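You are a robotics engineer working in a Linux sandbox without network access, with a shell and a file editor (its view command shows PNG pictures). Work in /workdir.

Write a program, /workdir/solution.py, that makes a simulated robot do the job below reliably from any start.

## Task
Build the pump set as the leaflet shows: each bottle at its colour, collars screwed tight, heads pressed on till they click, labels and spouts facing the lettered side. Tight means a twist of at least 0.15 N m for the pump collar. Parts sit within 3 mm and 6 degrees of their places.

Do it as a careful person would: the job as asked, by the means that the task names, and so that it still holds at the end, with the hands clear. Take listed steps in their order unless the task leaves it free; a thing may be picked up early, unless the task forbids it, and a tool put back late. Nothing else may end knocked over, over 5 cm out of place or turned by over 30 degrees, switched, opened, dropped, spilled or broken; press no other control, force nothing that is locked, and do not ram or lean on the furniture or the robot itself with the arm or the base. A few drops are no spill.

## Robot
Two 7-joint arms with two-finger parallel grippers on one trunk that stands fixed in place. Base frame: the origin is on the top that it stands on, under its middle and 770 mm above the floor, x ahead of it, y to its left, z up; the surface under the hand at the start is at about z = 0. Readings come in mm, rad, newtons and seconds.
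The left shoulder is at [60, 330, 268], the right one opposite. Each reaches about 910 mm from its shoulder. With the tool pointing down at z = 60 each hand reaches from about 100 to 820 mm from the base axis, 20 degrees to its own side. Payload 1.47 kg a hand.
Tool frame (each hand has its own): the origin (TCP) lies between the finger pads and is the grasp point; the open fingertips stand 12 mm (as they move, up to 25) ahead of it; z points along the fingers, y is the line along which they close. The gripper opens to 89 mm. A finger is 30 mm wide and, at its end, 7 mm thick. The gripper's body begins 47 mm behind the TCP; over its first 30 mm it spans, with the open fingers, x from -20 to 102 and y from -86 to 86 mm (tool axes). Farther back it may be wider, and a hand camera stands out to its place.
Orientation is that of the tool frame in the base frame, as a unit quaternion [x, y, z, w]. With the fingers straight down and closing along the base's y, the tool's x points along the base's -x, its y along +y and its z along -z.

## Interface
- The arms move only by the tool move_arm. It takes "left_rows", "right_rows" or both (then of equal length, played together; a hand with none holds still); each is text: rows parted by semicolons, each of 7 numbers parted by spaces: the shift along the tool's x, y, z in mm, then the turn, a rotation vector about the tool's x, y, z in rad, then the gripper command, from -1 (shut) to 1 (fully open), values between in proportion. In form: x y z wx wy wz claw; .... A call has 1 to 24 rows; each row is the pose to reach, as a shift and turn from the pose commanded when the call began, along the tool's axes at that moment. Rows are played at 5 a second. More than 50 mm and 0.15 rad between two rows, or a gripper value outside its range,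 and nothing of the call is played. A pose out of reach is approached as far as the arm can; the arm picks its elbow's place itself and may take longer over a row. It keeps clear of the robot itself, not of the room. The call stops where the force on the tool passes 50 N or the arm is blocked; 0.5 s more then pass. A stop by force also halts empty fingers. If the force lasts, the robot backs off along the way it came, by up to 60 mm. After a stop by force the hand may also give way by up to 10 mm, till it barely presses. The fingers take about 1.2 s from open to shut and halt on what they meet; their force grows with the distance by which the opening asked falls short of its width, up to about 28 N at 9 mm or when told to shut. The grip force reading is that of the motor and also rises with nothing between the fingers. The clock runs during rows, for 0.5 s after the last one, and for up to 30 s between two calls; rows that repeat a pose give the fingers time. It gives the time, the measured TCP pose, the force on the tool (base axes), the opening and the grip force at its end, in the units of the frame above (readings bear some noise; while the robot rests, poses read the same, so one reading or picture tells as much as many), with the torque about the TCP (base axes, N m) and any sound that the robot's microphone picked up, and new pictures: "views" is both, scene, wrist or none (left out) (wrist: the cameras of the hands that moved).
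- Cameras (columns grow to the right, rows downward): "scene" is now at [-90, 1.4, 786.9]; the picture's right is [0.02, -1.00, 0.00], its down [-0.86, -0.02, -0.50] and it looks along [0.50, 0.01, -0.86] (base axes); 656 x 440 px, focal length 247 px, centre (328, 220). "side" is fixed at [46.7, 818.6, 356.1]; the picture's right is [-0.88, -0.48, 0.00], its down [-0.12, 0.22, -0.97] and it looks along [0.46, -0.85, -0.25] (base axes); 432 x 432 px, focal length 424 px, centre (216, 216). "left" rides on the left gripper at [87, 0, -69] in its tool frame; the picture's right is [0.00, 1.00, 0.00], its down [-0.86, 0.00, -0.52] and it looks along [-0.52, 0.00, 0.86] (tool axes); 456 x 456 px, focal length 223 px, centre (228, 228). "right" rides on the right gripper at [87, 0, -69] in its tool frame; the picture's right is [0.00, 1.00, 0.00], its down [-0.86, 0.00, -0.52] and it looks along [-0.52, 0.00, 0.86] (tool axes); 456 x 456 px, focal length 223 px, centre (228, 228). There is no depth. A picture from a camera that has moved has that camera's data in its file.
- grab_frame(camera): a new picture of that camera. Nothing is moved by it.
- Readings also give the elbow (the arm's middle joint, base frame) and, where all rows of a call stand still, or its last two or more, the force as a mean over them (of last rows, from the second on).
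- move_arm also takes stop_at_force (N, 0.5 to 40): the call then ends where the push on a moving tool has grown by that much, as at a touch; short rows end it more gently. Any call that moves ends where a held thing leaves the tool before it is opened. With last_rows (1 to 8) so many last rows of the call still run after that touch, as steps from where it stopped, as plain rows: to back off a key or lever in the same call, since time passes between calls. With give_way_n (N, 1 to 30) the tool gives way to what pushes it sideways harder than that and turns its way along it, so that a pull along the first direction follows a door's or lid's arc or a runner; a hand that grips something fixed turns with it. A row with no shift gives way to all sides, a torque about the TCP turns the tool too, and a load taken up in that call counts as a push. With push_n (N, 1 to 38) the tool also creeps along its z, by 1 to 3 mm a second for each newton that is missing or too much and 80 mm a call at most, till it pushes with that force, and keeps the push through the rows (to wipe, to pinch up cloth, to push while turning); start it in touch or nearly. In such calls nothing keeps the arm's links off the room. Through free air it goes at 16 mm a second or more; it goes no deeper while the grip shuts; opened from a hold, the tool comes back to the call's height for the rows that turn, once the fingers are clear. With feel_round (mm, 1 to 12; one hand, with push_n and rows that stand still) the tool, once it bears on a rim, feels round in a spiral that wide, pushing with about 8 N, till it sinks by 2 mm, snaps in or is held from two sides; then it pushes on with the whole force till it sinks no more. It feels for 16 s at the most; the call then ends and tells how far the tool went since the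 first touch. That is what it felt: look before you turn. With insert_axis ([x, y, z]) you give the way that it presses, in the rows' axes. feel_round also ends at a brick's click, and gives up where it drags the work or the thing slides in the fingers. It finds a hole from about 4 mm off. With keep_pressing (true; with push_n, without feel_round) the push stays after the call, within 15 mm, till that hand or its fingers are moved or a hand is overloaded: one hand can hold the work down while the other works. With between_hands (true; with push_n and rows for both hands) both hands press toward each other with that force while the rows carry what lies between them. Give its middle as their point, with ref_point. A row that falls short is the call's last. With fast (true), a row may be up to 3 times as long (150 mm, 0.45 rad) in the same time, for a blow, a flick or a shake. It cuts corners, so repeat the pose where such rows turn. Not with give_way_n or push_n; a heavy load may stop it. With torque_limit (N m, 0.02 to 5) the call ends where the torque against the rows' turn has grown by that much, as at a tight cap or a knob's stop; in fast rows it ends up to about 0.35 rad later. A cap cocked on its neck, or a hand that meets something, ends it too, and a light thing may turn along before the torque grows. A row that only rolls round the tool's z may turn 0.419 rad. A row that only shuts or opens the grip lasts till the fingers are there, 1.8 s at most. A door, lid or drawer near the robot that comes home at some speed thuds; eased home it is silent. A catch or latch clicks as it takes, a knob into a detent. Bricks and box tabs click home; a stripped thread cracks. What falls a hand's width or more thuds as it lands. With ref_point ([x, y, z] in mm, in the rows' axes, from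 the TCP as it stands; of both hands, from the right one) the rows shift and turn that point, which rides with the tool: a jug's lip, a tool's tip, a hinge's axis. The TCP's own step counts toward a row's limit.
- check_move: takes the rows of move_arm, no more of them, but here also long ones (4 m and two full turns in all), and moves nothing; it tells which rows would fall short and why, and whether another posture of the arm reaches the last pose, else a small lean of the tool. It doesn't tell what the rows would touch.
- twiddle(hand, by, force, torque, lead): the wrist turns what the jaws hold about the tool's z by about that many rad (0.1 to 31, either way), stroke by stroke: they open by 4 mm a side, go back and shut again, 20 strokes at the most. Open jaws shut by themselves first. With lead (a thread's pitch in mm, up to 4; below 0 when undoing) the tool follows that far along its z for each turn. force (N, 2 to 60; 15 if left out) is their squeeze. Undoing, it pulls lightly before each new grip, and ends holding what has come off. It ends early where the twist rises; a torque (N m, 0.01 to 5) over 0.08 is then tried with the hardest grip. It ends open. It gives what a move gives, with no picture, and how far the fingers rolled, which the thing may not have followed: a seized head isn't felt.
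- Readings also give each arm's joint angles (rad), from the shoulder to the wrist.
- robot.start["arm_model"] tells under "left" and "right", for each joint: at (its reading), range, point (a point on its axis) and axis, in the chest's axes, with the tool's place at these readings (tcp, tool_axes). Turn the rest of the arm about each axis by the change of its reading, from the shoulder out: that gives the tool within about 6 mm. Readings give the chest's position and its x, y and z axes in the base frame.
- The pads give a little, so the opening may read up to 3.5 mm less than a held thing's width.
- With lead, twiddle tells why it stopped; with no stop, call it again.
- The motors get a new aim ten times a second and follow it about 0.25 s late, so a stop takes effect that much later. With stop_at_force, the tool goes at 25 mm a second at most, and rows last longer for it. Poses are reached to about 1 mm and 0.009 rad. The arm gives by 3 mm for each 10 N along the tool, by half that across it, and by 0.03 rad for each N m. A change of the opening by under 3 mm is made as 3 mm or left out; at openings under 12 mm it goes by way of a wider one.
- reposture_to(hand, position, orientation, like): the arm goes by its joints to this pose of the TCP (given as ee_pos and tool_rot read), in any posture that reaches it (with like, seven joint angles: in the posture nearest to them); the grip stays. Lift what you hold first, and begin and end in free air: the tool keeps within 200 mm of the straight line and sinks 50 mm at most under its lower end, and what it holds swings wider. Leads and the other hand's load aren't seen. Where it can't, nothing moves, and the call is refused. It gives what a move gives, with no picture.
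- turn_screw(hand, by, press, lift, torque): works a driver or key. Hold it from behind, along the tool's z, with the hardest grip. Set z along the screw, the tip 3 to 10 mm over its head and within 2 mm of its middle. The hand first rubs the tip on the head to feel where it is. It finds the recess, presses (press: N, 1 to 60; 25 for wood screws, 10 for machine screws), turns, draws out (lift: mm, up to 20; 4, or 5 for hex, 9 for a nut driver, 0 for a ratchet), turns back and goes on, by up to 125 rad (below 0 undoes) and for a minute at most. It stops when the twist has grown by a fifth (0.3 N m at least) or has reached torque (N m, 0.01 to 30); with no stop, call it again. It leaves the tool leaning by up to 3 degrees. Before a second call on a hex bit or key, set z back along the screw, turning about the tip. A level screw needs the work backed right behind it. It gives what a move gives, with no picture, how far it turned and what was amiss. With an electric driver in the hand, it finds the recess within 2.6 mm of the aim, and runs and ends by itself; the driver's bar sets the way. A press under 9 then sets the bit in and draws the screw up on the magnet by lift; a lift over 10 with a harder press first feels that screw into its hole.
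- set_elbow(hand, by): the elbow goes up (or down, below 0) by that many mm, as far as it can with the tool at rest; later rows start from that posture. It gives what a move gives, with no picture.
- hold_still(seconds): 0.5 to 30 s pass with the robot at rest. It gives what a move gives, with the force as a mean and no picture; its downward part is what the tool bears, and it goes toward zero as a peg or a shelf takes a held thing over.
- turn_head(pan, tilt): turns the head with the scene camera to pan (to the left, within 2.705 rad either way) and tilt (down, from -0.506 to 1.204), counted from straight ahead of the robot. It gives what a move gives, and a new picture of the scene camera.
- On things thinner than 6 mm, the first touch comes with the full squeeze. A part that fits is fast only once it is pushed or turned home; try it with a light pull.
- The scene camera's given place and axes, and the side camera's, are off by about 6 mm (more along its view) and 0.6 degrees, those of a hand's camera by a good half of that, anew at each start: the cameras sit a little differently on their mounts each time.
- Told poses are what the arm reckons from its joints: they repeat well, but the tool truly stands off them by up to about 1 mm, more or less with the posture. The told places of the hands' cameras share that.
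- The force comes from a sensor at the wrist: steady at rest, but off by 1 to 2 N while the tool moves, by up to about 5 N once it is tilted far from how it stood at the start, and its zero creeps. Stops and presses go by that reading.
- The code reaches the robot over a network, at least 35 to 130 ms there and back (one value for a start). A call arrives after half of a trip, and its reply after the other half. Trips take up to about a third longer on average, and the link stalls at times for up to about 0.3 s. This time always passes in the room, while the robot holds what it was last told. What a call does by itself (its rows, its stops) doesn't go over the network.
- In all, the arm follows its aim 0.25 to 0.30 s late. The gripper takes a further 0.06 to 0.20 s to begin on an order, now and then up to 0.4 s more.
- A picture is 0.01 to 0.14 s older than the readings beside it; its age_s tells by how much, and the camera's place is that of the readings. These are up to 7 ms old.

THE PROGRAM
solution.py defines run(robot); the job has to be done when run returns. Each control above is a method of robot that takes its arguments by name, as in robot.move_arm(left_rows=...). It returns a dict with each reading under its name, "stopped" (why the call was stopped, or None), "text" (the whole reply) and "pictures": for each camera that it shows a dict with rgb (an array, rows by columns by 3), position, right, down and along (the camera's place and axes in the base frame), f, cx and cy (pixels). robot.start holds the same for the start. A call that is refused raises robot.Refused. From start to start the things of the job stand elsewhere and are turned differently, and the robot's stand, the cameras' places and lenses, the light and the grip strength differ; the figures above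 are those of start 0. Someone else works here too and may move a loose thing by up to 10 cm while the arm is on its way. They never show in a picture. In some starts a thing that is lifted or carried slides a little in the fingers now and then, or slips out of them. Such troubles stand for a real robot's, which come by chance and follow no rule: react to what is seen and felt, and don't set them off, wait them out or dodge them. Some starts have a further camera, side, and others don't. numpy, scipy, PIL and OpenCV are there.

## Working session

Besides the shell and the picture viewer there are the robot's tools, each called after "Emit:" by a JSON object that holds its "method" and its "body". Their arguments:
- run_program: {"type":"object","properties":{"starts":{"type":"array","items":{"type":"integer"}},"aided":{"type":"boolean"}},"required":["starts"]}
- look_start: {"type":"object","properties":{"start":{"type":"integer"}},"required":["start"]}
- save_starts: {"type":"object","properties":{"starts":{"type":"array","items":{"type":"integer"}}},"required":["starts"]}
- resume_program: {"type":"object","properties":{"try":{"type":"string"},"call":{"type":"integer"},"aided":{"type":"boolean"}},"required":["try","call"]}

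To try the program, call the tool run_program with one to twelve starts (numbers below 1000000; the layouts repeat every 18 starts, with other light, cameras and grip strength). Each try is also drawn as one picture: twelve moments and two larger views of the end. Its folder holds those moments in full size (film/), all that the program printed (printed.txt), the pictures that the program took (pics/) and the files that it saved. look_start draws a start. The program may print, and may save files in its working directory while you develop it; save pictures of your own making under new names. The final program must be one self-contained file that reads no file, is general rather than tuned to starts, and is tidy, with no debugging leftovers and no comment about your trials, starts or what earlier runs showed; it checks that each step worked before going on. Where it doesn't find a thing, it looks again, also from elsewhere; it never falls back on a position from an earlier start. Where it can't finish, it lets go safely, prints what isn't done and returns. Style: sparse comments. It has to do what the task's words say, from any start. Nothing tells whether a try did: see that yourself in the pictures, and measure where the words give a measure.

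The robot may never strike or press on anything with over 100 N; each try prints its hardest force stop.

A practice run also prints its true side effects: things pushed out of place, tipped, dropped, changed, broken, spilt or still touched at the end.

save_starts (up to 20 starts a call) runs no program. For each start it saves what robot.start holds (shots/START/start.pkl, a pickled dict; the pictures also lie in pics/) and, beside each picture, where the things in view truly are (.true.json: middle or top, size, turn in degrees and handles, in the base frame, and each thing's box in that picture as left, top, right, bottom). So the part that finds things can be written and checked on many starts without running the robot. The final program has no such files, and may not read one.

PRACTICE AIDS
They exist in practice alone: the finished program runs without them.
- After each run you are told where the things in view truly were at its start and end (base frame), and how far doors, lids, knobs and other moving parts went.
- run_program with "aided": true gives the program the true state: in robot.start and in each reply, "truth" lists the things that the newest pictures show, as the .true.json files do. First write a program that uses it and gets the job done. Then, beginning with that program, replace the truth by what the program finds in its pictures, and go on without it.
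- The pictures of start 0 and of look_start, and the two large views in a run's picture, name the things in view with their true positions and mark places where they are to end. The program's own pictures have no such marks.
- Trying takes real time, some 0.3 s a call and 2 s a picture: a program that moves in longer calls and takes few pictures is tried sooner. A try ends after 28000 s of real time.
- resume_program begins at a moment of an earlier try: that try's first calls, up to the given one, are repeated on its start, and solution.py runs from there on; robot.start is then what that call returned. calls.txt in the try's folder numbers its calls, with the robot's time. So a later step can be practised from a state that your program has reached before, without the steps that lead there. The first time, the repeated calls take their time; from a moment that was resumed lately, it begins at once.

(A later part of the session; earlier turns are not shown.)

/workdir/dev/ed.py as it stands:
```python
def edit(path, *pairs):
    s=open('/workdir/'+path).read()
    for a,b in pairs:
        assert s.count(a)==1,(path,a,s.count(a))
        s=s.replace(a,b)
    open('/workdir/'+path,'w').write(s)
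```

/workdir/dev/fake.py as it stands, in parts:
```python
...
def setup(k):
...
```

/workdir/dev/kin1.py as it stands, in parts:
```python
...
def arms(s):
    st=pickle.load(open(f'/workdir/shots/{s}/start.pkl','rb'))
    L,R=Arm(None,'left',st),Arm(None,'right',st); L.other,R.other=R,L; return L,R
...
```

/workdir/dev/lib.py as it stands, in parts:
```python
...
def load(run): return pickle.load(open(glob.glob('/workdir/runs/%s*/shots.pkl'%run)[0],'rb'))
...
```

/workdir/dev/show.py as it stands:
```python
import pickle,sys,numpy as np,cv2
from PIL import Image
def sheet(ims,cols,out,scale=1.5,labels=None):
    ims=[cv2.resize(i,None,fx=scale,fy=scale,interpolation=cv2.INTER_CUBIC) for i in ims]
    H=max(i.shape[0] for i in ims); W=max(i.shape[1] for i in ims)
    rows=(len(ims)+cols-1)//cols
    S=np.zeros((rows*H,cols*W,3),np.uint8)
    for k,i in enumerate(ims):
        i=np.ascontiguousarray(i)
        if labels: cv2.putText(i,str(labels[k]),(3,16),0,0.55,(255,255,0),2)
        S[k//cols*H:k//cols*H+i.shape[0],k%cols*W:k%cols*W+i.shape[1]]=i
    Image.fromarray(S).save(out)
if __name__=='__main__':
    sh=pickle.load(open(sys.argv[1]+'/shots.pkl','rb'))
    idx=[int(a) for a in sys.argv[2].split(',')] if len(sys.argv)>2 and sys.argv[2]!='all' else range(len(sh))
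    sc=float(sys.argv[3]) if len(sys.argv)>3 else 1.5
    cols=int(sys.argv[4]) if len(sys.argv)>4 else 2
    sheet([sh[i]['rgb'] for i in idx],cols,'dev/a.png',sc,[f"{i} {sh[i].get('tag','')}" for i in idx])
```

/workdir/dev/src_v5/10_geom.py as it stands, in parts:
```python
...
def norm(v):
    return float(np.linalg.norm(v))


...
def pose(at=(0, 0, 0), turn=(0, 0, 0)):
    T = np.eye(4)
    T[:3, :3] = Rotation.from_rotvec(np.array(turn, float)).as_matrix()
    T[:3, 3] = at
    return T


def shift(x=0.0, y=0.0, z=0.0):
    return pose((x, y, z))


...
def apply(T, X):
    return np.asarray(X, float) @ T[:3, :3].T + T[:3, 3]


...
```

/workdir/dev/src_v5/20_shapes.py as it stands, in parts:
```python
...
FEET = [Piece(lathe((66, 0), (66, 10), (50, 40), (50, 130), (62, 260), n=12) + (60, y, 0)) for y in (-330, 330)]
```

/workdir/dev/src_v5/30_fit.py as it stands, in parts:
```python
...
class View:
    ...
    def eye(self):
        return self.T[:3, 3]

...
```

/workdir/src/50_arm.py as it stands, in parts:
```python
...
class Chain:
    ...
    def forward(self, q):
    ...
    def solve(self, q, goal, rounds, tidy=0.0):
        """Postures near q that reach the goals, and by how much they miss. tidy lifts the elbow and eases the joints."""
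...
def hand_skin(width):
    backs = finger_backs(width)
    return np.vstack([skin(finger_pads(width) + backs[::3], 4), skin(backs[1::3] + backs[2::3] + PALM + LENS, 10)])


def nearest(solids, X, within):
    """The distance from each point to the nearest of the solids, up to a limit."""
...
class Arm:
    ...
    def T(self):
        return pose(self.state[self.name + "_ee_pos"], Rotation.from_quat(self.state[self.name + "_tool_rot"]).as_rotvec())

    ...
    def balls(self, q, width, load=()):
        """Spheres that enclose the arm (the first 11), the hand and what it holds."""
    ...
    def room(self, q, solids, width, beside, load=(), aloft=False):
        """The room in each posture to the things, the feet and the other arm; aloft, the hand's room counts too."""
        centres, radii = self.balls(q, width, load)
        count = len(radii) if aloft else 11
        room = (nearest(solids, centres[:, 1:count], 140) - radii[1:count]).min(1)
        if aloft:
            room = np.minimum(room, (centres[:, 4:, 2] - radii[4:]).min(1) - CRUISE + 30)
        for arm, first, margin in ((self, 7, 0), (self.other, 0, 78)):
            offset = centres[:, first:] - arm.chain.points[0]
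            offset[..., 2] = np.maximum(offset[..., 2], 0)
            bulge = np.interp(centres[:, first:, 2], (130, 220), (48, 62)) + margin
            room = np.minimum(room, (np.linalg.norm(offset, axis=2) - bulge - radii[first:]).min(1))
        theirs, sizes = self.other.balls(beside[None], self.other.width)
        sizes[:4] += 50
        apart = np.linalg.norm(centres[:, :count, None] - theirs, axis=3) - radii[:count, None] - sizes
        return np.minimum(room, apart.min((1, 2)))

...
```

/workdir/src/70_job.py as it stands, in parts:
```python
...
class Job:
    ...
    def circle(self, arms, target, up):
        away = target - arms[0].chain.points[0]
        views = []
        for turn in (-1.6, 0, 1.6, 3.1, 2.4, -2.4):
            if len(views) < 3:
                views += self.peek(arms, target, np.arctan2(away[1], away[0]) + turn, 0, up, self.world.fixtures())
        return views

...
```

```bash
cd /workdir; grep -h "robot's body" runs/*/log.txt | cut -c1-420 | sed 's/{[^}]*}//' | head -20; grep -c "robot's body" runs/*/log.txt | grep -v ":0"; sed -n 1,48p src/20_shapes.py
```

```text
  #191 [286.8] r move feel<insert<install p[190.9, 178.9, 269.1] w14.5 F[0, 0, 0]  right hand out of reach, approached as far as the arm can: row 1, 2, 3, 4, 5, 6 (row 1: the arm would meet the robot's body; short by 0.0 mm and 0.0 rad) | stops so far: 1 | stopped in row 6 (left hand): the arm was blocked (arm near the other arm); the commanded pose is now the measured one
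  #204 [314.8] r move feel<insert<install p[190.2, 183.2, 234.1] w14.5 F[0, 0, 0]  right hand out of reach, approached as far as the arm can: row 1, 2, 3, 4, 5, 6 (row 1: the arm would meet the robot's body; short by 0.0 mm and 0.0 rad) | stops so far: 1
  #221 [344.9] r move feel<insert<install p[194.2, 175.9, 312.2] w14.5 F[0, 0, 0]  right hand out of reach, approached as far as the arm can: row 1, 2, 3, 4, 5, 6 (row 1: the arm would meet the robot's body; short by 0.0 mm and 0.0 rad) | stops so far: 1
  #235 [366.5] r move feel<insert<install p[193.4, 178.4, 304.6] w14.5 F[0, 0, 0]  right hand out of reach, approached as far as the arm can: row 1, 2, 3, 4, 5, 6 (row 1: the arm would meet the robot's body; short by 0.0 mm and 0.0 rad) | stops so far: 1
  #249 [387.7] r move feel<insert<install p[193.1, 177.7, 312.7] w14.5 F[0, 0, 0]  right hand out of reach, approached as far as the arm can: row 1, 2, 3, 4, 5, 6 (row 1: the arm would meet the robot's body; short by 0.0 mm and 0.0 rad) | stops so far: 1
  #263 [409.1] r move feel<insert<install p[193.6, 179.2, 303.8] w14.5 F[0, 0, 0]  right hand out of reach, approached as far as the arm can: row 1, 2, 3, 4, 5, 6 (row 1: the arm would meet the robot's body; short by 0.0 mm and 0.0 rad) | stops so far: 1
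  #277 [430.5] r move feel<insert<install p[193.0, 178.1, 312.9] w14.5 F[0, 0, 0]  right hand out of reach, approached as far as the arm can: row 1, 2, 3, 4, 5, 6 (row 1: the arm would meet the robot's body; short by 0.0 mm and 0.0 rad) | stops so far: 1
  #369 [609.6] l move roll<tighten p[191.1, 180.8, 142.5] w45.2 F[0, 0, 0]  left hand out of reach, approached as far as the arm can: row 6 (row 6: the arm would meet the robot's body; short by 0.0 mm and 0.122 rad)
  #152 [258.8] l move travel<go<insert<install p[183.7, 389.6, 118.3] w48.0 F[0, 0, -1]  stops so far: 1 | stopped in row 2 (left hand): the arm was blocked (arm near the robot's body); the commanded pose is now the measured one
  #179 [288.6] l move take<pick<fetch<install p[104.0, 206.9, 45.1] w63.6 F[-1, 0, 1]  left hand out of reach, approached as far as the arm can: row 4 (row 4: the arm would meet the robot's body; short by 7.0 mm and 0.0 rad)
  #250 [397.9] l move take<pick<fetch<install p[101.1, 207.5, 40.7] w63.6 F[-1, 0, 1]  left hand out of reach, approached as far as the arm can: row 5 (row 5: the arm would meet the robot's body; short by 7.0 mm and 0.0 rad)
  #320 [504.1] l move take<pick<fetch<install p[101.3, 206.9, 40.4] w63.6 F[-1, 0, 1]  left hand out of reach, approached as far as the arm can: row 5 (row 5: the arm would meet the robot's body; short by 8.0 mm and 0.0 rad)
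  #390 [609.7] l move take<pick<fetch<install p[99.2, 208.0, 41.4] w63.6 F[-1, 0, 1]  left hand out of reach, approached as far as the arm can: row 5 (row 5: the arm would meet the robot's body; short by 8.0 mm and 0.0 rad)
runs/019_start13/log.txt:7
runs/033_start85/log.txt:1
runs/034_start92/log.txt:1
runs/038_start204/log.txt:4


# ---------------------------------------------------------------- shapes

# Weights on the outward slope of red, green, blue and warmth at an outline.
DARK, PALE = np.array([1, 1, 1, 0]) / 3, np.array([0, 0, -0.4, 0.8])
CAMERA = frame((87, 0, -69.3), (-0.5168, 0, 0.8561), EY)
OPEN = 88.8


def reach(width):
    """How far the fingertips stand ahead of the TCP."""
    return float(np.interp(width, (0, 10, 20, 34, 48, 70, 89), (24.3, 25.1, 25.3, 24.8, 23.2, 18.8, 12.1)))


def rounded(half_x, zs, ys, r):
    a = np.linspace(0, np.pi / 2, 5)
    return np.array([(sx * (half_x - r + r * np.cos(t)), y, z + sz * r * (np.sin(t) - 1))
                     for sx in (-1, 1) for z, sz in zip(zs, (-1, 1)) for t in a for y in ys])


def finger_pads(width):
    tip, y = reach(width), width / 2
    return [Piece(points * (1, side, 1), DARK) for side in (-1, 1) for points in (
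        rounded(15, (tip - 37, tip - 0.4), (y, y + 1.8), 3), rounded(16, (tip - 39, tip), (y + 1.8, y + 6.5), 3))]


def finger_backs(width):
    tip, y = reach(width), width / 2
    knee = (np.interp(width, (0, 25, 89), (54, 63, 86)), np.interp(width, (0, 25, 89), (-38, -42, -65)))
    parts = [box((-12, 12), (y + 6, y + 13), (tip - 45, tip - 9)),
             np.vstack([box((-16, 16), (y, y + 15), (tip - 38, tip - 52)), box((-16, 16), (8, 34), (-50,))]),
             np.vstack([box((-8, 8), (y + 6, y + 18), (tip - 39,)), box((-8, 8), (knee[0],), (knee[1] - 8, knee[1] + 6)),
                        box((-8, 8), (30, 52), (-75,))])]
    return [Piece(points * (1, side, 1)) for side in (-1, 1) for points in parts]


PALM = [Piece(np.vstack([box((-28, 28), (-48, 48), (-44,)), box((-38, 38), (-52, 52), (-120, -155))]))]
LENS = [Piece(np.vstack([box((72, 106), (-16, 16), (-64, -100)), box((30,), (-8, 8), (-130,))])),
        Piece(box((-61, -30), (-20, 20), (-78, -120)))]

PITCH, POCKET, CADDY_TOP = 74.0, 25.0, 40.0
CADDY = [Piece(box((-115, 115), (-40, 40), (0, CADDY_TOP)), PALE)]
for _x in (-PITCH, 0, PITCH):
    CADDY += [Piece(pad((_x - POCKET, _x + POCKET), (-POCKET, POCKET), CADDY_TOP), DARK, EZ),
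              Piece(pad((_x - 20, _x + 20), (-36, -29), CADDY_TOP), DARK, EZ)]

COLOURS = ("teal", "purple", "orange")
```

```bash
cd /workdir/dev; cat fake.py; ls; python3 - <<'EOF'
import json,glob
for f in glob.glob('/workdir/shots/6/pics/*scene*.true.json')[:1]:
    d=json.load(open(f)); print([ (t['name'],t['centre']) for t in (d['things'] if isinstance(d,dict) else d) if 'bottle' in t['name']])
EOF
```

```text
from lib import *
from xl import ARM_MODEL
KINDS={k.name:k for k in BOTTLES+[PUMPS,COLLARS,HEADS]}
class Fake:
    class Refused(Exception): pass
    def __init__(s):
        s.start={'arm_model':ARM_MODEL,'chest position':[0,0,268]}; s.ch={n:Chain(ARM_MODEL[n],np.array([0,0,268.])) for n in('left','right')}; s.q={}; s.w={'left':OPEN,'right':OPEN}; s.want=0; s.calls=0
        for n in s.ch: s.q[n]=s.ch[n].at.copy(); s.start.update(s.rep(n))
    def rep(s,n):
        T=s.ch[n].forward(s.q[n][None])[2][0]; s.calls+=1
        return {n+'_ee_pos':T[:3,3],n+'_tool_rot':Rotation.from_matrix(T[:3,:3]).as_quat(),n+'_joint angles':s.q[n],n+'_grip_width':s.w[n],'stopped':None,'text':'heard: snap'}
    def reposture_to(s,hand,like,**k): s.q[hand]=np.array(like); return s.rep(hand)
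    def grab_frame(s,**k): return None
    def twiddle(s,hand,**k): s.w[hand]=49; return dict(s.rep(hand),stopped='torque')
    def move_arm(s,left_rows=None,right_rows=None,**k):
        n='left' if left_rows else 'right'; rows=np.array([r.split() for r in (left_rows or right_rows).split(';')],float); T0=s.ch[n].forward(s.q[n][None])[2][0]
        for r in rows:
            q,miss=s.ch[n].solve(s.q[n][None],(T0@pose(r[:3],r[3:6]))[None],8); s.q[n]=q[0]
        if miss[0]>1: print('    short',n,miss,q.round(1),[sys._getframe(i).f_code.co_name for i in (3,4)])
        s.w[n]=s.want if rows[-1,6]==-1 else (rows[-1,6]+1)*44.5
        return dict(s.rep(n),stopped='torque' if 'torque_limit' in k else None)
TRAYS={7:(320,341,-83),8:(367,332,-87),11:(360,317,-90),12:(343,335,-84),16:(354,398,-93),17:(310,382,-78),3:(322,291,-88),6:(314,280,-80),10:(349,350,-93),13:(264,392,-87),14:(366,222,-87),15:(338,332,-99),0:(339,332,-99),1:(375,272,-90),2:(305,380,-90),4:(325,301,-90),5:(361,250,-87),9:(381,246,-86)}
def setup(k):
    r=Fake(); j=Job(r); d=pickle.load(open('world_%d.pkl'%k,'rb')); w=j.world
    w.caddy,w.rack,w.leaflet,w.fence=d['caddy'],d['rack'],d['leaflet'],d['fence']; w.loose=[Part(KINDS[n],T,[],True) for n,T in d['parts']]
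    x,y,a=TRAYS[k]; w.tray=pose((x,y,0),np.radians(a)*EZ)
    for a in j.arms: r.q[a.name]=a.rest; a.state.update(r.rep(a.name))
    j.stale=False; j.examine=lambda p:setattr(p,'T',p.kind.resting(p.T) if apply(p.T,p.kind.points)[:,2].min()<-2 else p.T); j.check_load=lambda a:None; j.aim=lambda kind,k,v:w.seat(kind,k); j.check_seat=lambda kind,k,v:w.seat(kind,k)
    w.track=lambda *a:None; w.track_caddy=lambda *a:None; Arm.look=lambda s:None
    w.on_seat=lambda kind,k,*a:Body([],w.seat(kind,k),[0]*6); j.check_labels=lambda:None
    def survey(): j.stale=False
    j.survey=survey
    return r,j
if __name__=='__main__':
  for k in map(int,sys.argv[1].split(',')):
    r,j=setup(k); out=[]; t0=time.time()
    pick,ways_in,go,ho=j.pick,j.ways_in,j.go,j.hand_over
    def p(part,way,grasp):
        r.want=grasp.width; out.append('%s%s%s%.1f'%(part.kind.name[0] if part.kind is not PUMPS else 'd',way.arm.name[0].upper(),{TAKE:'',GIVE:'g',CLEAR:'x'}[grasp.use],way.cost)); pick(part,way,grasp)
    def g(way):
        if sys._getframe(1).f_code.co_name in('insert','hand_over'): out[-1]+='>%.1f'%way.cost
        go(way)
    def h(giver,kk):
        r.want=24.8 if giver.load.kind is HEADS else r.want; return ho(giver,kk)
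    j.pick,j.go,j.hand_over=p,g,h
    for name,step,*args in j.steps():
        for _ in range(3):
          try:
            if step==j.tighten: r.want=34
            step(*args); break
          except Setback as e: out.append('FAIL(%s)'%(e))
        else: break
    print(k,'%.0fs'%(time.time()-t0),r.calls,' '.join(out),flush=True)
a.png
a0.png
a1.png
b.png
b1.py
base.py
c.png
c1.py
c1.txt
c2.py
c2.txt
c3.txt
c4.txt
cache_0.pkl
cache_1.pkl
cache_10.pkl
cache_11.pkl
cache_12.pkl
cache_13.pkl
cache_14.pkl
cache_15.pkl
cache_16.pkl
cache_17.pkl
cache_2.pkl
cache_3.pkl
cache_4.pkl
cache_5.pkl
cache_6.pkl
cache_7.pkl
cache_8.pkl
cache_9.pkl
cal1.py
cal2.py
cal3.py
clear_res.pkl
col1.py
col2.py
d1.py
d2.py
d3.py
d4.py
d5.py
d6.py
d7.py
e1.py
e2.py
e3.py
e4.py
e5.py
e6.py
e7.py
e8.py
e9.py
ed.py
ex.py
ex2.py
f1.txt
f2.txt
fake.py
fing.py
ft.py
ft2.py
g1.py
g2.py
g3.py
g4.py
g5.py
h1.py
h2.py
h2a.txt
h2b.txt
h3.py
h4.py
h5.py
h6.py
ih.py
kin1.py
l1.py
l1_0.pkl
l1_1.pkl
l2.py
l3.py
lib.py
list.py
list2.py
loads.pkl
loads2.pkl
m0.png
m1.png
m2.png
m2.py
mkloads.py
mkloads2.py
mont.py
o1.txt
o2.txt
p1.py
p2.py
p3.py
p4.py
r1.py
r2.py
rect.py
reg.py
s1.py
sh1.py
sh2.py
sh3.py
sh4.py
sh5.py
shfit.py
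show.py
snap.py
src_v1
src_v2
src_v3
src_v4
src_v5
sv.py
t1.py
t2.py
t3.py
t4.py
t5.py
t6.py
t7.py
v1.py
v2.py
v3.py
v4.py
v5.py
v6.py
v7.py
v8.py
v9.py
w1.py
world_0.pkl
world_1.pkl
world_10.pkl
world_11.pkl
world_12.pkl
world_13.pkl
world_14.pkl
world_15.pkl
world_16.pkl
world_17.pkl
world_2.pkl
world_3.pkl
world_4.pkl
world_5.pkl
world_6.pkl
world_7.pkl
world_8.pkl
world_9.pkl
wrap.py
x_clear.py
x_hop.py
x_press.py
xl.py
xlib.py
[('teal pump bottle', [297.0, 280.0, 64.0]), ('purple pump bottle', [388.0, 272.0, 64.0]), ('orange pump bottle', [118.0, 215.0, 24.0])]
```

```bash
cd /workdir; grep -n "orange" runs/038_start204/log.txt | head -12 | cut -c1-200; grep -n "shot\|(sup" runs/038_start204/log.txt | awk -F'#' '{split($2,a," "); if (a[1]>=92 && a[1]<=116) print}' | cut -c1-120; cat dev/ih.py; cat dev/mont.py; cat runs/038_start204/printed.txt
```

```text
67:     orange bottle [173.3 216.6  25.5] yaw -89.2 tilt 89.6 False
149:== call 97 t 171 cpu 29 install ['orange bottle', 2]
162: examined orange bottle [172.8 216.1  24.1] yaw 79.7 tilt 90.7
163: plan orange bottle ('left', np.float64(5.9), 'to pass it to the other hand', 'lean 30', array([ 0.5 , -0.71,  0.  ,  2.62,  0.19,  1.71,  0.5 ]))
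168: track orange bottle [172.9 215.9  24.7] yaw 65.4 tilt 91.3 (no truth)
172:!! Surprise ('the orange bottle has moved',) track<pick<fetch<install
213: on_seat orange bottle 2 sup 0.34 n 404 off [-1.9  1.5 24.8] [372.3 -57.9  36.7] yaw -66.2 tilt 1.2 (no truth)
218:     orange bottle [120.3 206.6  23.1] yaw -93.0 tilt 90.1 False
242: examined orange bottle [121.3 208.8  24. ] yaw 67.1 tilt 90.7
243: plan orange bottle ('left', np.float64(7.8), 'to pass it to the other hand', 'lean 29', array([ 0.36, -0.28,  0.2 ,  2.51, -2.85, -1.38, -2.72]))
251: track orange bottle [122.1 207.7  24.6] yaw 31.8 tilt 91.3 (no truth)
255: track orange bottle [122.6 207.3  25. ] yaw 9.4 tilt 91.7 (no truth)
136:  #92 shot 22 left check_load<insert<install
145:  #97 shot 23 left insert<install
153:  #101 shot 24 left peek<circle<examine<fetch<install
157:  #105 shot 25 left peek<circle<examine<fetch<install
161:  #109 shot 26 left peek<circle<examine<fetch<install
166:  #112 shot 27 left pick<fetch<install
170:  #114 shot 28 left pick<fetch<install
from ex import *
run=sys.argv[1]; S=pickle.load(open('../runs/%s/shots.pkl'%run,'rb')); rows=[]
for i in map(int,sys.argv[2].split(',')):
    s=S[i]; im=cv2.resize(s['rgb'][int(sys.argv[3]):int(sys.argv[3])+150,153:303],None,fx=3,fy=3,interpolation=cv2.INTER_CUBIC); cv2.putText(im,str(i),(5,20),0,.7,(255,255,0),2); rows.append(im)
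while len(rows)%3: rows.append(rows[0]*0)
cv2.imwrite('/tmp/ih.png',np.vstack([np.hstack(rows[i:i+3]) for i in range(0,len(rows),3)])[...,::-1])
import pickle,numpy as np,cv2
from PIL import Image
for g in range(3):
    ims=[]
    for s in range(g*6,g*6+6):
        st=pickle.load(open(f'shots/{s}/start.pkl','rb'))
        im=st['pictures']['scene']['rgb'].copy()
        cv2.putText(im,str(s),(5,25),0,0.9,(255,255,0),2)
        ims.append(im)
    Image.fromarray(np.vstack([np.hstack(ims[0:2]),np.hstack(ims[2:4]),np.hstack(ims[4:6])])).save(f'dev/m{g}.png')
[189] the orange bottle has moved
[291] the orange bottle wasn't taken
[400] the orange bottle wasn't taken
[506] the orange bottle wasn't taken
[612] the orange bottle wasn't taken
The pump set is built.
```

```bash
cd /workdir/dev; python3 - <<'EOF'
from lib import *
S=pickle.load(open('../runs/038_start204/shots.pkl','rb'))
ims=[]
for i in (1,24,25,26,27,28):
    s=S[i]; im=s['rgb'].copy(); 
    for P,c in (((173,216,24),(255,255,0)),((121,208,24),(0,255,0))):
        d=np.array(P)-s['position']; z=d@s['along']; u=s['cx']+s['f']*(d@s['right'])/z; v=s['cy']+s['f']*(d@s['down'])/z
        if z>0: cv2.circle(im,(int(u),int(v)),4,c,-1)
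    cv2.putText(im,str(i),(5,20),0,.7,(255,255,0),2); ims.append(im)
cv2.imwrite('/tmp/a.png',np.vstack([np.hstack(ims[:3]),np.hstack(ims[3:])])[...,::-1])
EOF
```

```text
(no output)
```

View /tmp/a.png

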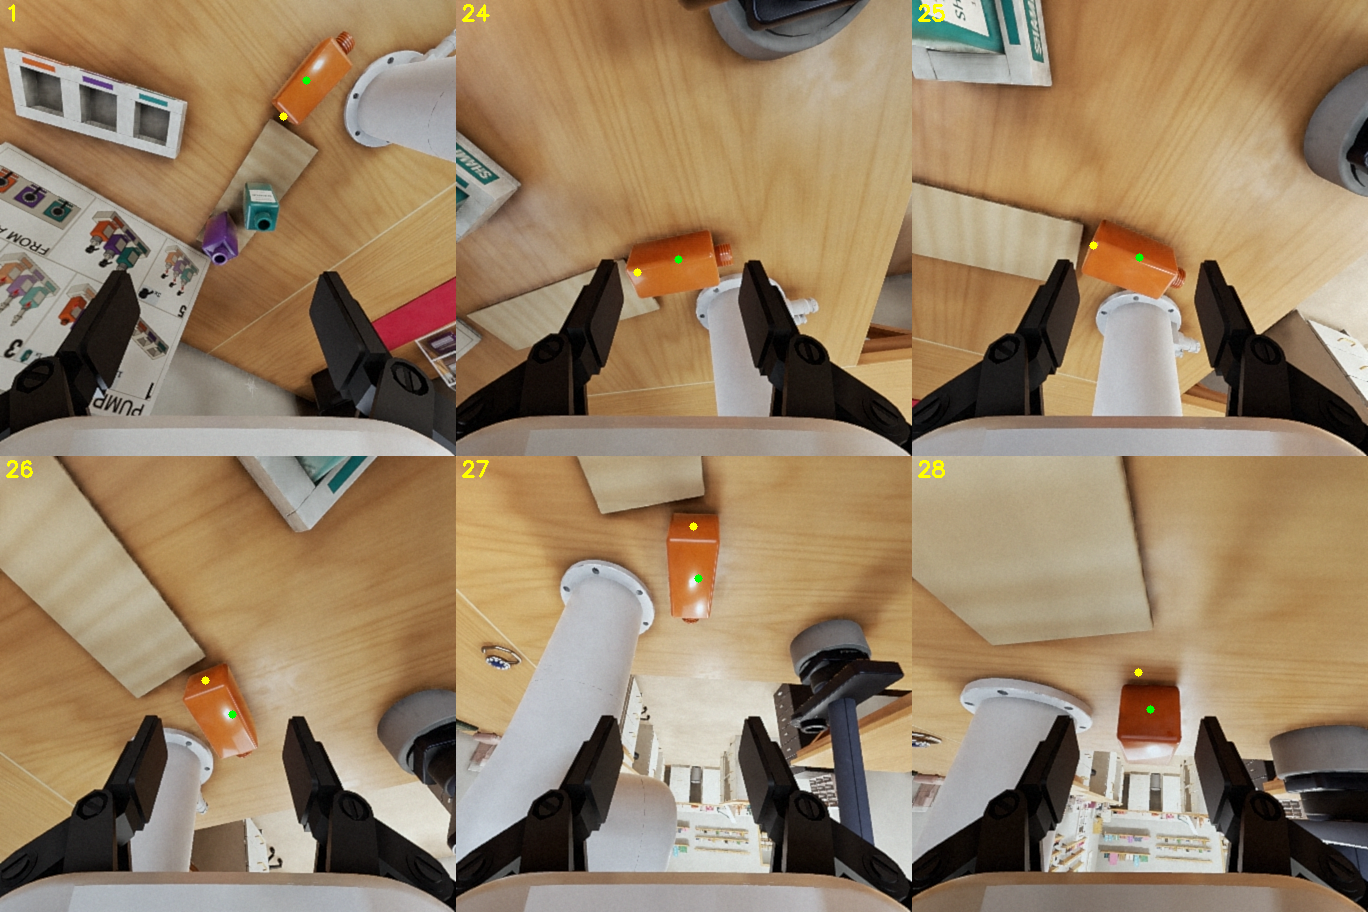

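```bash
cd /workdir/dev; export OMP_NUM_THREADS=1 OPENBLAS_NUM_THREADS=1; python3 - <<'EOF'
from ed import edit
edit('dev/fake.py',("n+'_grip_width':s.w[n],","n+'_grip_width':s.w[n],n+'_wrist_force':[0,0,0],"))
EOF
cat > z1.py <<'EOF'
from fake import *
import glob
r,j=setup(6)
def base_room(arm,q,w):
    c,rad=arm.balls(q[None],w); o=c[0,7:]-arm.chain.points[0]; o[:,2]=np.maximum(o[:,2],0)
    d=np.linalg.norm(o,axis=1)-np.interp(c[0,7:,2],(130,220),(48,62))-rad[7:]; return d.min().round(1),d.argmin()+7,c[0,d.argmin()+7].round()
S=pickle.load(open('../runs/038_start204/shots.pkl','rb'))
arm=j.arms[0]
for s in S:
    if s['tag'].startswith('pick') and 170<s['call']<470:
        q=np.array(s['state']['left_joint angles']); T=arm.chain.forward(q[None])[2][0]
        out=[]
        for d in (0,32,38,45):
            q2,_=arm.chain.solve(q[None],(T@shift(z=d))[None],10); out.append(((T@shift(z=d))[:3,3].round(),base_room(arm,q2[0],63.6)))
        if T[2,3]<100: print(s['call'],*out,sep='\n   ')
EOF
python3 z1.py; grep -v "shot\|repo\|(sup\|peek" ../runs/038_start204/log.txt | grep "plan orange\|take<" | tail -n +14 | head -8 | cut -c1-200
```

```text
177
   (array([119., 208.,  73.]), (np.float64(36.7), np.int64(17), array([117., 245.,  68.])))
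   (array([104., 208.,  45.]), (np.float64(24.5), np.int64(16), array([131., 271.,  94.])))
   (array([101., 208.,  40.]), (np.float64(22.2), np.int64(16), array([128., 271.,  89.])))
   (array([ 98., 209.,  34.]), (np.float64(19.6), np.int64(16), array([125., 271.,  83.])))
248
   (array([119., 206.,  73.]), (np.float64(37.7), np.int64(22), array([116., 243.,  70.])))
   (array([103., 207.,  45.]), (np.float64(25.5), np.int64(21), array([130., 268.,  97.])))
   (array([100., 208.,  40.]), (np.float64(23.1), np.int64(21), array([127., 269.,  92.])))
   (array([ 97., 208.,  34.]), (np.float64(20.2), np.int64(21), array([124., 269.,  86.])))
318
   (array([119., 206.,  73.]), (np.float64(38.2), np.int64(17), array([117., 243.,  70.])))
   (array([103., 207.,  45.]), (np.float64(26.4), np.int64(16), array([131., 268.,  97.])))
   (array([101., 208.,  40.]), (np.float64(24.0), np.int64(16), array([128., 268.,  92.])))
   (array([ 97., 208.,  34.]), (np.float64(21.3), np.int64(16), array([125., 269.,  86.])))
388
   (array([120., 206.,  73.]), (np.float64(37.4), np.int64(22), array([116., 243.,  71.])))
   (array([104., 208.,  45.]), (np.float64(25.2), np.int64(21), array([130., 269.,  98.])))
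   (array([101., 208.,  40.]), (np.float64(22.7), np.int64(21), array([127., 269.,  93.])))
   (array([ 98., 209.,  34.]), (np.float64(19.9), np.int64(21), array([124., 269.,  87.])))
456
   (array([134., 209.,  62.]), (np.float64(43.2), np.int64(22), array([129., 245.,  58.])))
   (array([110., 209.,  40.]), (np.float64(29.6), np.int64(22), array([105., 246.,  37.])))
   (array([105., 209.,  36.]), (np.float64(27.5), np.int64(22), array([100., 246.,  33.])))
   (array([100., 209.,  32.]), (np.float64(25.3), np.int64(22), array([ 95., 246.,  29.])))
 plan orange bottle ('left', np.float64(7.5), 'to pass it to the other hand', 'lean 30', array([ 0.91, -0.25, -0.23,  2.48, -2.92, -1.36,  0.62]))
  #249 [396.1] l move take<pick<fetch<install p[111.3, 206.7, 59.0] w63.6 F[-1, 0, 1]  
  #250 [397.9] l move take<pick<fetch<install p[101.1, 207.5, 40.7] w63.6 F[-1, 0, 1] {'stop_at_force': 6} left hand out of reach, approached as far as the arm can: row 5 (row 5: the arm would meet th
  #251 [398.7] l move grip<let_go<take<pick<fetch<instal p[101.1, 207.5, 40.7] w63.6 F[-1, 0, 1]  
  #252 [400.3] l move let_go<take<pick<fetch<install p[123.1, 205.8, 80.3] w63.6 F[-1, 0, 1]  
!! Surprise ("the orange bottle wasn't taken",) take<pick<fetch<install
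 plan orange bottle ('left', np.float64(9.3), 'to pass it to the other hand', 'lean 29', array([ 0.5 , -0.26,  0.13,  2.49, -2.87, -1.37, -2.64]))
  #319 [502.4] l move take<pick<fetch<install p[110.9, 206.2, 58.6] w63.6 F[-2, 0, 1]  
```

```bash
cd /workdir/dev; export OMP_NUM_THREADS=1 OPENBLAS_NUM_THREADS=1; cat lib.py | head -20; (python3 fake.py 0,1,2,3,4,5,6,7,8 > f1.txt 2>&1 & python3 fake.py 9,10,11,12,13,14,15,16,17 > f2.txt 2>&1; wait); cat f1.txt f2.txt | cut -c1-250; cat f1.txt f2.txt > f_before.txt
python3 - <<'EOF'
from ed import edit
edit('src/50_arm.py',("((self, 7, 0), (self.other, 0, 78))","((self, 7, 20), (self.other, 0, 78))"))
EOF
(python3 fake.py 0,1,2,3,4,5,6,7,8 > f1.txt 2>&1 & python3 fake.py 9,10,11,12,13,14,15,16,17 > f2.txt 2>&1; wait); cat f1.txt f2.txt | cut -c1-250
```

```text
import glob,pickle,sys,json,time
for _f in sorted(glob.glob('/workdir/src/*.py')): exec(compile(open(_f).read(),_f,'exec'))
sys.path.insert(0,'/workdir/dev')
from show import sheet
def camT(p):
    return frame(p['position'],p['along'],p['right'])
def draw(view,bodies,scale=3,crop=None,span=1.5):
    im=cv2.resize(view.rgb.astype('u1'),None,fx=scale,fy=scale,interpolation=cv2.INTER_CUBIC)
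    allp=[]
    for body in bodies:
        P,n,t=body.outline(view)
        if not len(P): continue
        at=view.pixels(apply(body.seen_from(view),P)); o,s=find_edges(view,at,n,t,span); allp.append(at)
        for a,oo,ss in zip(at,o,s):
            cv2.circle(im,tuple(np.round(((a+.5)*scale-.5)*16).astype(int)),14,(0,255,0) if ss>10 and abs(oo)<.9 else (255,0,255),-1,cv2.LINE_AA,4)
    if crop is not None:
        c=np.vstack(allp).mean(0) if allp else view.centre
        M=np.float32([[1,0,crop*scale/2-c[0]*scale],[0,1,crop*scale/2-c[1]*scale]]).round()
        im=cv2.warpAffine(im,M,(int(crop*scale),)*2)
    return im
0 14s 248 tL0.7>0.1 pL0.1>0.5 oLg6.1>1.6>1.0 dR0.1>0.3 dR0.1>0.3 dR0.1>0.5 cR0.7>0.3 cR0.8>0.5 cR2.4>0.9 hL1.3>0.2 hL0.6>0.3 hRg5.5>1.5>0.6
1 13s 233 tL0.2>0.3 pL0.3>0.1 oL0.9>0.4 dR0.5>0.2 dR0.1>0.3 dR0.1>0.8 cR0.4>0.1 cR0.6>0.4 cR0.6>0.7 hR1.3>0.4 hR0.1>0.7 hRg5.9>2.5>0.6
2 14s 256 tL0.8>0.3 pL0.2>0.2 oL3.1>1.0 dL0.9>0.1 dR0.5>0.4 dR0.1>0.4 cR1.7>0.8 cR0.5>0.4 cR2.8>0.9 hL1.2>0.2 hR3.0>0.7 hRg5.9>3.2>0.9
3 11s 235 tL0.9>0.4 pL0.1>0.3 oL2.2>0.5 dR0.5>0.2 dR0.1>0.3 dR0.1>0.4 cR1.1>0.2 cR4.9>0.9 cR1.8>0.6 hR2.1>0.3 hL1.5>0.1 hR2.5>0.6
4 14s 260 tL0.5>0.4 pL0.1>0.2 oL2.4>0.3 dR0.5>0.1 dR0.1>0.3 dR0.1>0.4 cR0.2>0.2 cR0.6>0.4 cR0.9>0.7 hL1.0>0.5 hR2.6>0.4 hRx13.6 FAIL(the head lies awkwardly) hRg4.8>4.4>1.4
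5 12s 221 tL0.5>0.2 pL0.1>0.5 oL2.1>0.3 dR0.5>0.2 dR0.1>0.2 dR0.1>0.2 cR0.2>0.3 cR3.9>0.6 cR1.6>0.6 hR1.2>0.5 hR1.7>0.2 hL1.3>0.2
6 13s 244 tL1.2>0.3 pL0.2>0.2 oLg6.0>1.3>0.5 dR0.1>0.3 dR0.1>0.2 dR0.1>0.2 cR1.6>0.4 cR1.7>0.4 cR0.5>0.3 hR2.3>0.5 hR2.8>0.3 hR2.2>0.3
7 16s 256 tL0.9>0.4 pLg4.1>1.5>1.0 oL3.8>0.7 dL0.5>0.4 dR0.5>0.4 dR0.1>0.5 cL1.5>0.4 cL2.2>0.5 cL1.1>0.3 hR2.4>0.7 hR3.0>1.0 hRg4.4>2.1>0.6
8 12s 223 tL0.2>0.1 pL0.8>0.6 oL2.6>0.3 dR0.5>0.1 dR0.1>0.1 dR0.1>0.2 cR0.2>0.2 cR3.4>0.5 cR0.7>0.2 hR0.6>0.2 hR1.2>0.2 hR1.9>0.3
9 14s 254 tL0.2>0.4 pL0.1>0.2 oLg5.2>2.2>1.8 dR0.1>0.3 dR0.1>0.2 dR0.1>0.2 cR0.9>0.2 cR2.7>0.4 cR1.8>0.4 hR1.8>0.2 hRg5.8>2.9>0.7 hRg9.5>2.1>0.7
10 14s 246 tL0.9>0.1 pL0.2>0.3 oL2.6>0.3 dR0.5>0.3 dR0.1>0.3 dR0.1>1.1 cR1.3>0.4 cR2.3>0.6 cR0.7>1.1 hL1.3>0.2 hL0.7>0.3 hRg7.3>2.5>1.3
11 13s 259 tL0.1>0.1 pL0.1>0.4 oL2.3>1.1 dR0.5>0.4 dR0.1>0.4 dR0.1>0.5 cR1.2>0.6 cR0.6>0.5 cR4.1>1.1 hR2.1>0.6 hL1.1>0.2 hRx13.2 FAIL(the head lies awkwardly) hRg4.7>5.2>2.4
12 13s 257 tL1.0>0.4 pL0.1>0.1 oL3.0>0.3 dR0.5>1.2 dR0.1>0.5 dR0.1>0.3 cR0.9>0.9 cL0.4>0.1 cL0.9>0.2 hL0.6>0.2 hR2.3>0.6 hRx13.1 FAIL(the head lies awkwardly) hLg5.2>4.2>1.5
    short left [13.60289072] [[ 0.6 -0.3  0.2  2.6 -3.  -0.8 -2.2]] ['roll', 'tighten']
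13 15s 251 tL2.4>0.9 pL1.0>1.0 oL3.2>2.4 dL0.5>0.4 dL0.5>1.4 dL1.3>2.0 cR3.4>1.3 cL2.4>0.7 cR1.3>2.5 hR3.8>1.5 hR0.5>0.8 hR1.7>1.4
14 13s 237 tL0.1>0.2 pL0.1>0.5 oLg5.8>2.0>1.1 dR0.1>0.4 dR0.1>0.3 dR0.1>0.3 cR0.5>0.4 cR0.2>0.2 cR1.2>0.2 hR2.5>0.5 hR1.3>0.4 hR3.2>0.6
15 14s 242 tL0.1>0.1 pLg4.2>2.7>1.9 oL3.0>0.3 dR0.5>0.6 dR0.1>0.3 dR0.1>0.3 cR0.1>0.6 cR3.1>0.6 cR3.9>0.6 hR0.9>0.7 hR1.8>0.3 hRg4.2>3.6>1.4
16 13s 219 tL0.1>0.2 pL0.3>0.3 oL1.9>0.7 dL0.6>0.3 dR0.5>0.7 dR0.1>0.4 cR0.0>1.4 cL1.2>0.5 cR8.5>1.0 hR0.1>1.7 hR0.1>0.6 hR1.0>0.4
17 13s 231 tL0.8>0.7 pL0.1>0.4 oLg6.0>2.0>1.2 dR0.1>0.4 dR0.1>0.5 dR0.1>1.2 cR0.9>0.4 cR0.6>0.5 cR1.5>0.9 hL2.6>0.4 hL0.5>0.3 hL0.5>0.2
0 15s 248 tL0.7>0.1 pL0.1>0.5 oLg6.9>1.6>1.0 dR0.1>0.3 dR0.1>0.3 dR0.1>0.5 cR0.7>0.3 cR0.8>0.5 cR2.4>0.9 hL1.3>0.2 hL0.6>0.3 hRg5.5>1.5>0.6
1 13s 233 tL0.2>0.3 pL0.3>0.1 oL0.9>0.4 dR0.5>0.2 dR0.1>0.3 dR0.1>0.8 cR0.4>0.1 cR0.6>0.4 cR0.6>0.7 hR1.3>0.4 hR0.1>0.7 hRg5.9>2.5>0.6
2 16s 260 tL0.8>0.3 pL0.2>0.2 oL4.4>0.7 dL0.9>0.3 dR0.5>0.4 dR0.1>0.4 cR1.7>0.8 cL1.1>0.4 cR2.8>0.9 hL1.2>0.2 hR3.4>1.1 hRg5.8>3.2>0.9
3 12s 235 tL0.9>0.4 pL0.1>0.3 oL2.3>0.8 dR0.5>0.2 dR0.1>0.3 dR0.1>0.4 cR1.1>0.2 cR4.9>0.9 cR1.8>0.6 hR2.3>0.3 hL1.5>0.1 hR2.5>0.6
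4 15s 260 tL0.5>0.4 pL0.1>0.2 oL2.4>0.3 dR0.5>0.1 dR0.1>0.3 dR0.1>0.4 cR0.2>0.2 cR0.6>0.4 cR0.9>0.7 hL1.0>0.5 hR2.6>0.4 hRx13.6 FAIL(the head lies awkwardly) hRg4.8>4.4>1.4
5 12s 226 tL0.5>0.2 pL0.1>0.5 oL2.1>0.3 dR0.5>0.2 dR0.1>0.2 dR0.1>0.2 cR0.2>0.3 cR3.9>0.6 cR1.6>0.6 hR1.2>0.5 hR1.7>0.5 hL1.3>0.2
6 13s 247 tL1.2>0.3 pL0.2>0.2 oLg6.2>1.3>0.5 dR0.1>0.3 dR0.1>0.2 dR0.1>0.2 cR1.7>0.6 cR1.7>0.4 cR0.5>0.3 hR2.6>0.5 hR3.3>0.3 hR2.2>0.3
7 15s 262 tL0.9>0.4 pLg4.1>1.5>1.0 oL4.7>0.7 dL0.5>0.4 dR0.5>0.4 dR0.1>0.5 cL1.5>0.4 cL2.2>0.5 cL1.1>0.3 hR2.4>0.7 hR4.1>1.1 hRg4.4>2.1>0.6
8 11s 223 tL0.2>0.1 pL0.8>0.6 oL2.6>0.3 dR0.5>0.1 dR0.1>0.1 dR0.1>0.2 cR0.2>0.2 cR3.4>0.5 cR0.7>0.2 hR0.6>0.2 hR1.2>0.2 hR1.9>0.3
9 15s 260 tL0.2>0.4 pL0.1>0.2 oLg5.2>2.2>1.8 dR0.1>0.3 dR0.1>0.2 dR0.1>0.2 cR0.9>0.2 cR2.7>0.4 cR1.8>0.4 hL1.7>0.2 hRg5.9>2.9>0.7 hRg9.5>2.1>0.7
10 14s 242 tL0.9>0.1 pL0.2>0.3 oL2.0>0.7 dR0.5>0.3 dR0.1>0.3 dR0.1>1.1 cR1.3>0.4 cR2.3>0.6 cR0.7>1.1 hL1.3>0.2 hL0.7>0.3 hRg7.6>1.5>0.6
11 15s 259 tL0.1>0.1 pL0.1>0.4 oL2.3>1.1 dR0.5>0.4 dR0.1>0.4 dR0.1>0.5 cR1.2>0.6 cR0.6>0.5 cR4.1>1.1 hR2.1>0.6 hL1.1>0.2 hRx13.2 FAIL(the head lies awkwardly) hRg4.7>5.2>2.4
12 15s 250 tL1.0>0.4 pL0.1>0.1 oL2.0>1.8 dR0.5>1.2 dR0.1>0.5 dR0.1>0.3 cR0.9>0.9 cL0.4>0.1 cL0.9>0.2 hL0.6>0.2 hR2.3>0.6 hRx13.1 FAIL(the head lies awkwardly) hLg5.2>4.2>1.5
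    short left [13.60289072] [[ 0.6 -0.3  0.2  2.6 -3.  -0.8 -2.2]] ['roll', 'tighten']
13 22s 253 tL2.4>0.9 pL1.0>1.0 oL3.1>2.9 dL0.3>0.4 dL0.5>1.4 dL1.3>2.3 cR3.4>1.3 cL2.4>0.7 cR1.3>2.5 hRx17.9 FAIL(the head lies awkwardly) hL0.8>0.2 hL1.4>0.6 hL1.7>1.4
14 13s 238 tL0.1>0.2 pL0.1>0.5 oLg5.8>2.0>1.1 dR0.1>0.4 dR0.1>0.3 dR0.1>0.3 cR0.5>0.4 cR0.2>0.2 cR1.2>0.2 hR2.5>0.5 hR1.3>0.4 hR3.5>0.6
15 13s 244 tL0.1>0.1 pLg4.2>2.7>1.9 oL2.5>0.7 dR0.5>0.6 dR0.1>0.3 dR0.1>0.3 cR0.1>0.6 cR3.1>0.6 cR3.9>0.6 hR0.9>0.7 hR2.1>0.5 hRg4.2>3.6>1.4
16 11s 219 tL0.1>0.2 pL0.3>0.3 oL1.9>0.7 dL0.6>0.3 dR0.5>0.7 dR0.1>0.4 cR0.0>1.4 cL1.2>0.5 cR8.5>1.0 hR0.1>1.7 hR0.1>0.6 hR1.0>0.4
17 12s 231 tL0.8>0.7 pL0.1>0.4 oLg6.6>2.0>1.2 dR0.1>0.4 dR0.1>0.5 dR0.1>1.2 cR0.9>0.4 cR0.6>0.5 cR1.5>0.9 hL2.6>0.4 hL0.5>0.3 hL0.5>0.2
```

```bash
cd /workdir/dev; export OMP_NUM_THREADS=1 OPENBLAS_NUM_THREADS=1; python3 - <<'EOF'
from ed import edit
edit('src/50_arm.py',("((self, 7, 20), (self.other, 0, 78))","((self, 7, 0), (self.other, 0, 78))"))
EOF
cat > z1.py <<'EOF'
from fake import *
import glob,re
r,j=setup(6)
def feet(T,w):
    X=apply(T,hand_skin(w)); d=nearest([(FEET,np.eye(4))],X,80); return d.min().round(1),X[d.argmin()].round(),hand_skin(w)[d.argmin()].round()
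S=pickle.load(open('../runs/038_start204/shots.pkl','rb'))
arm=j.arms[0]
for s in S:
    if s['tag'].startswith('pick') and 170<s['call']<470:
        q=np.array(s['state']['left_joint angles']); T=arm.chain.forward(q[None])[2][0]
        if T[2,3]<100: print(s['call'],[feet(T@shift(z=d),63.6) for d in (38,45)])
# all successful picks in logs
for f in sorted(glob.glob('../runs/0[23]*/shots.pkl')):
    if '204' in f: continue
    try: S=pickle.load(open(f,'rb'))
    except Exception: continue
    for a,b in zip(S,S[1:]):
        if a['tag'].startswith('pick') and b['tag'].startswith('pick'):
            n=b['cam']; T=pose(b['state'][n+'_ee_pos'],Rotation.from_quat(b['state'][n+'_tool_rot']).as_rotvec()); o=feet(T@shift(z=45),b['state'][n+'_grip_width'])
            if o[0]<40: print(f[8:20],b['call'],n,o)
EOF
python3 z1.py
```

```text
177 [(np.float64(11.7), array([119., 284.,  89.]), array([ -8., -77., -50.])), (np.float64(9.1), array([116., 284.,  82.]), array([ -8., -77., -50.]))]
248 [(np.float64(12.7), array([118., 281.,  92.]), array([  8.,  77., -50.])), (np.float64(9.8), array([114., 282.,  86.]), array([  8.,  77., -50.]))]
318 [(np.float64(13.7), array([119., 281.,  92.]), array([ -8., -77., -50.])), (np.float64(10.9), array([116., 282.,  86.]), array([ -8., -77., -50.]))]
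388 [(np.float64(12.3), array([117., 281.,  94.]), array([  8.,  77., -50.])), (np.float64(9.4), array([114., 282.,  88.]), array([  8.,  77., -50.]))]
456 [(np.float64(18.7), array([ 92., 254.,  36.]), array([ 8., 45., 11.])), (np.float64(17.2), array([ 86., 254.,  31.]), array([ 8., 45., 11.]))]
023_start43/ 126 left (np.float64(24.5), array([141., 362.,  94.]), array([-12., -45.,  11.]))
023_start43/ 498 right (np.float64(24.8), array([ 145., -310.,   80.]), array([  8.,  67., -40.]))
023_start48/ 101 left (np.float64(24.3), array([145., 314., 147.]), array([  8.,  77., -50.]))
023_start53/ 121 left (np.float64(38.7), array([150., 383.,  77.]), array([  8.,  77., -50.]))
024_start60/ 115 left (np.float64(37.3), array([127., 254.,  26.]), array([-16., -38.,  18.]))
024_start68/ 590 right (np.float64(25.9), array([ 130., -277.,  181.]), array([  38.,  -52., -155.]))
032_start60/ 115 left (np.float64(37.2), array([126., 254.,  26.]), array([-16., -38.,  18.]))
032_start60/ 348 right (np.float64(32.1), array([ 150., -301.,  106.]), array([106., -16., -64.]))
032_start60/ 376 right (np.float64(29.1), array([ 151., -320.,  161.]), array([  38.,  -52., -120.]))
032_start75/ 427 right (np.float64(33.9), array([ 148., -287.,  108.]), array([106., -16., -64.]))
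032_start78/ 115 left (np.float64(37.5), array([127., 254.,  26.]), array([-16., -38.,  18.]))
032_start78/ 350 right (np.float64(28.5), array([ 151., -322.,  162.]), array([  38.,  -52., -120.]))
032_start78/ 378 right (np.float64(31.1), array([ 149., -303.,  106.]), array([106., -16., -64.]))
032_start78/ 428 right (np.float64(36.3), array([ 161., -332.,  161.]), array([  38.,  -52., -120.]))
032_start85/ 114 left (np.float64(35.0), array([145., 383.,  95.]), array([-12.,  45.,  11.]))
033_start103 118 left (np.float64(36.4), array([146., 383.,  94.]), array([-12.,  45.,  11.]))
033_start103 206 right (np.float64(36.1), array([ 124., -255.,  110.]), array([ 106.,  -16., -100.]))
033_start60/ 115 left (np.float64(36.7), array([127., 255.,  26.]), array([-16., -38.,  18.]))
033_start60/ 371 right (np.float64(33.0), array([ 151., -301.,  106.]), array([106., -16., -64.]))
033_start60/ 399 right (np.float64(30.5), array([ 152., -320.,  161.]), array([  38.,  -52., -120.]))
033_start85/ 118 left (np.float64(35.7), array([145., 383.,  94.]), array([-12.,  45.,  11.]))
033_start85/ 220 right (np.float64(32.0), array([  89., -240.,  101.]), array([106., -16., -64.]))
033_start96/ 115 left (np.float64(36.7), array([126., 254.,  27.]), array([-16., -38.,  18.]))
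033_start96/ 356 right (np.float64(31.2), array([ 149., -302.,  106.]), array([106., -16., -64.]))
033_start96/ 384 right (np.float64(28.8), array([ 151., -321.,  162.]), array([  38.,  -52., -120.]))
034_start103 113 left (np.float64(35.8), array([146., 383.,  95.]), array([-12.,  45.,  11.]))
034_start103 508 right (np.float64(24.9), array([  95., -249.,  102.]), array([106., -16., -64.]))
034_start90/ 191 left (np.float64(38.5), array([146., 273.,  85.]), array([  8., -77., -50.]))
034_start92/ 147 left (np.float64(20.4), array([107., 399., 147.]), array([  8.,  77., -50.]))
035_start102 105 left (np.float64(24.1), array([144., 314., 148.]), array([  8.,  77., -50.]))
035_start104 492 right (np.float64(20.8), array([ 124., -278.,  178.]), array([ -38.,   52., -155.]))
035_start92/ 167 left (np.float64(20.0), array([106., 399., 147.]), array([  8.,  77., -50.]))
035_start92/ 510 right (np.float64(20.9), array([ 141., -313.,  119.]), array([-61., -20., -78.]))
035_start99/ 288 left (np.float64(14.4), array([128., 288.,  30.]), array([-12., -45.,  11.]))
036_start100 417 right (np.float64(21.3), array([ 144., -318.,   76.]), array([ -8., -64., -37.]))
036_start97/ 330 left (np.float64(25.2), array([142., 362.,  94.]), array([-12., -45.,  11.]))
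036_start97/ 630 right (np.float64(25.0), array([ 145., -310.,   82.]), array([ -8., -67., -40.]))
038_start200 114 left (np.float64(20.0), array([107., 399., 149.]), array([  8.,  77., -50.]))
038_start200 378 right (np.float64(21.1), array([ 142., -314.,  121.]), array([-61., -20., -78.]))
```

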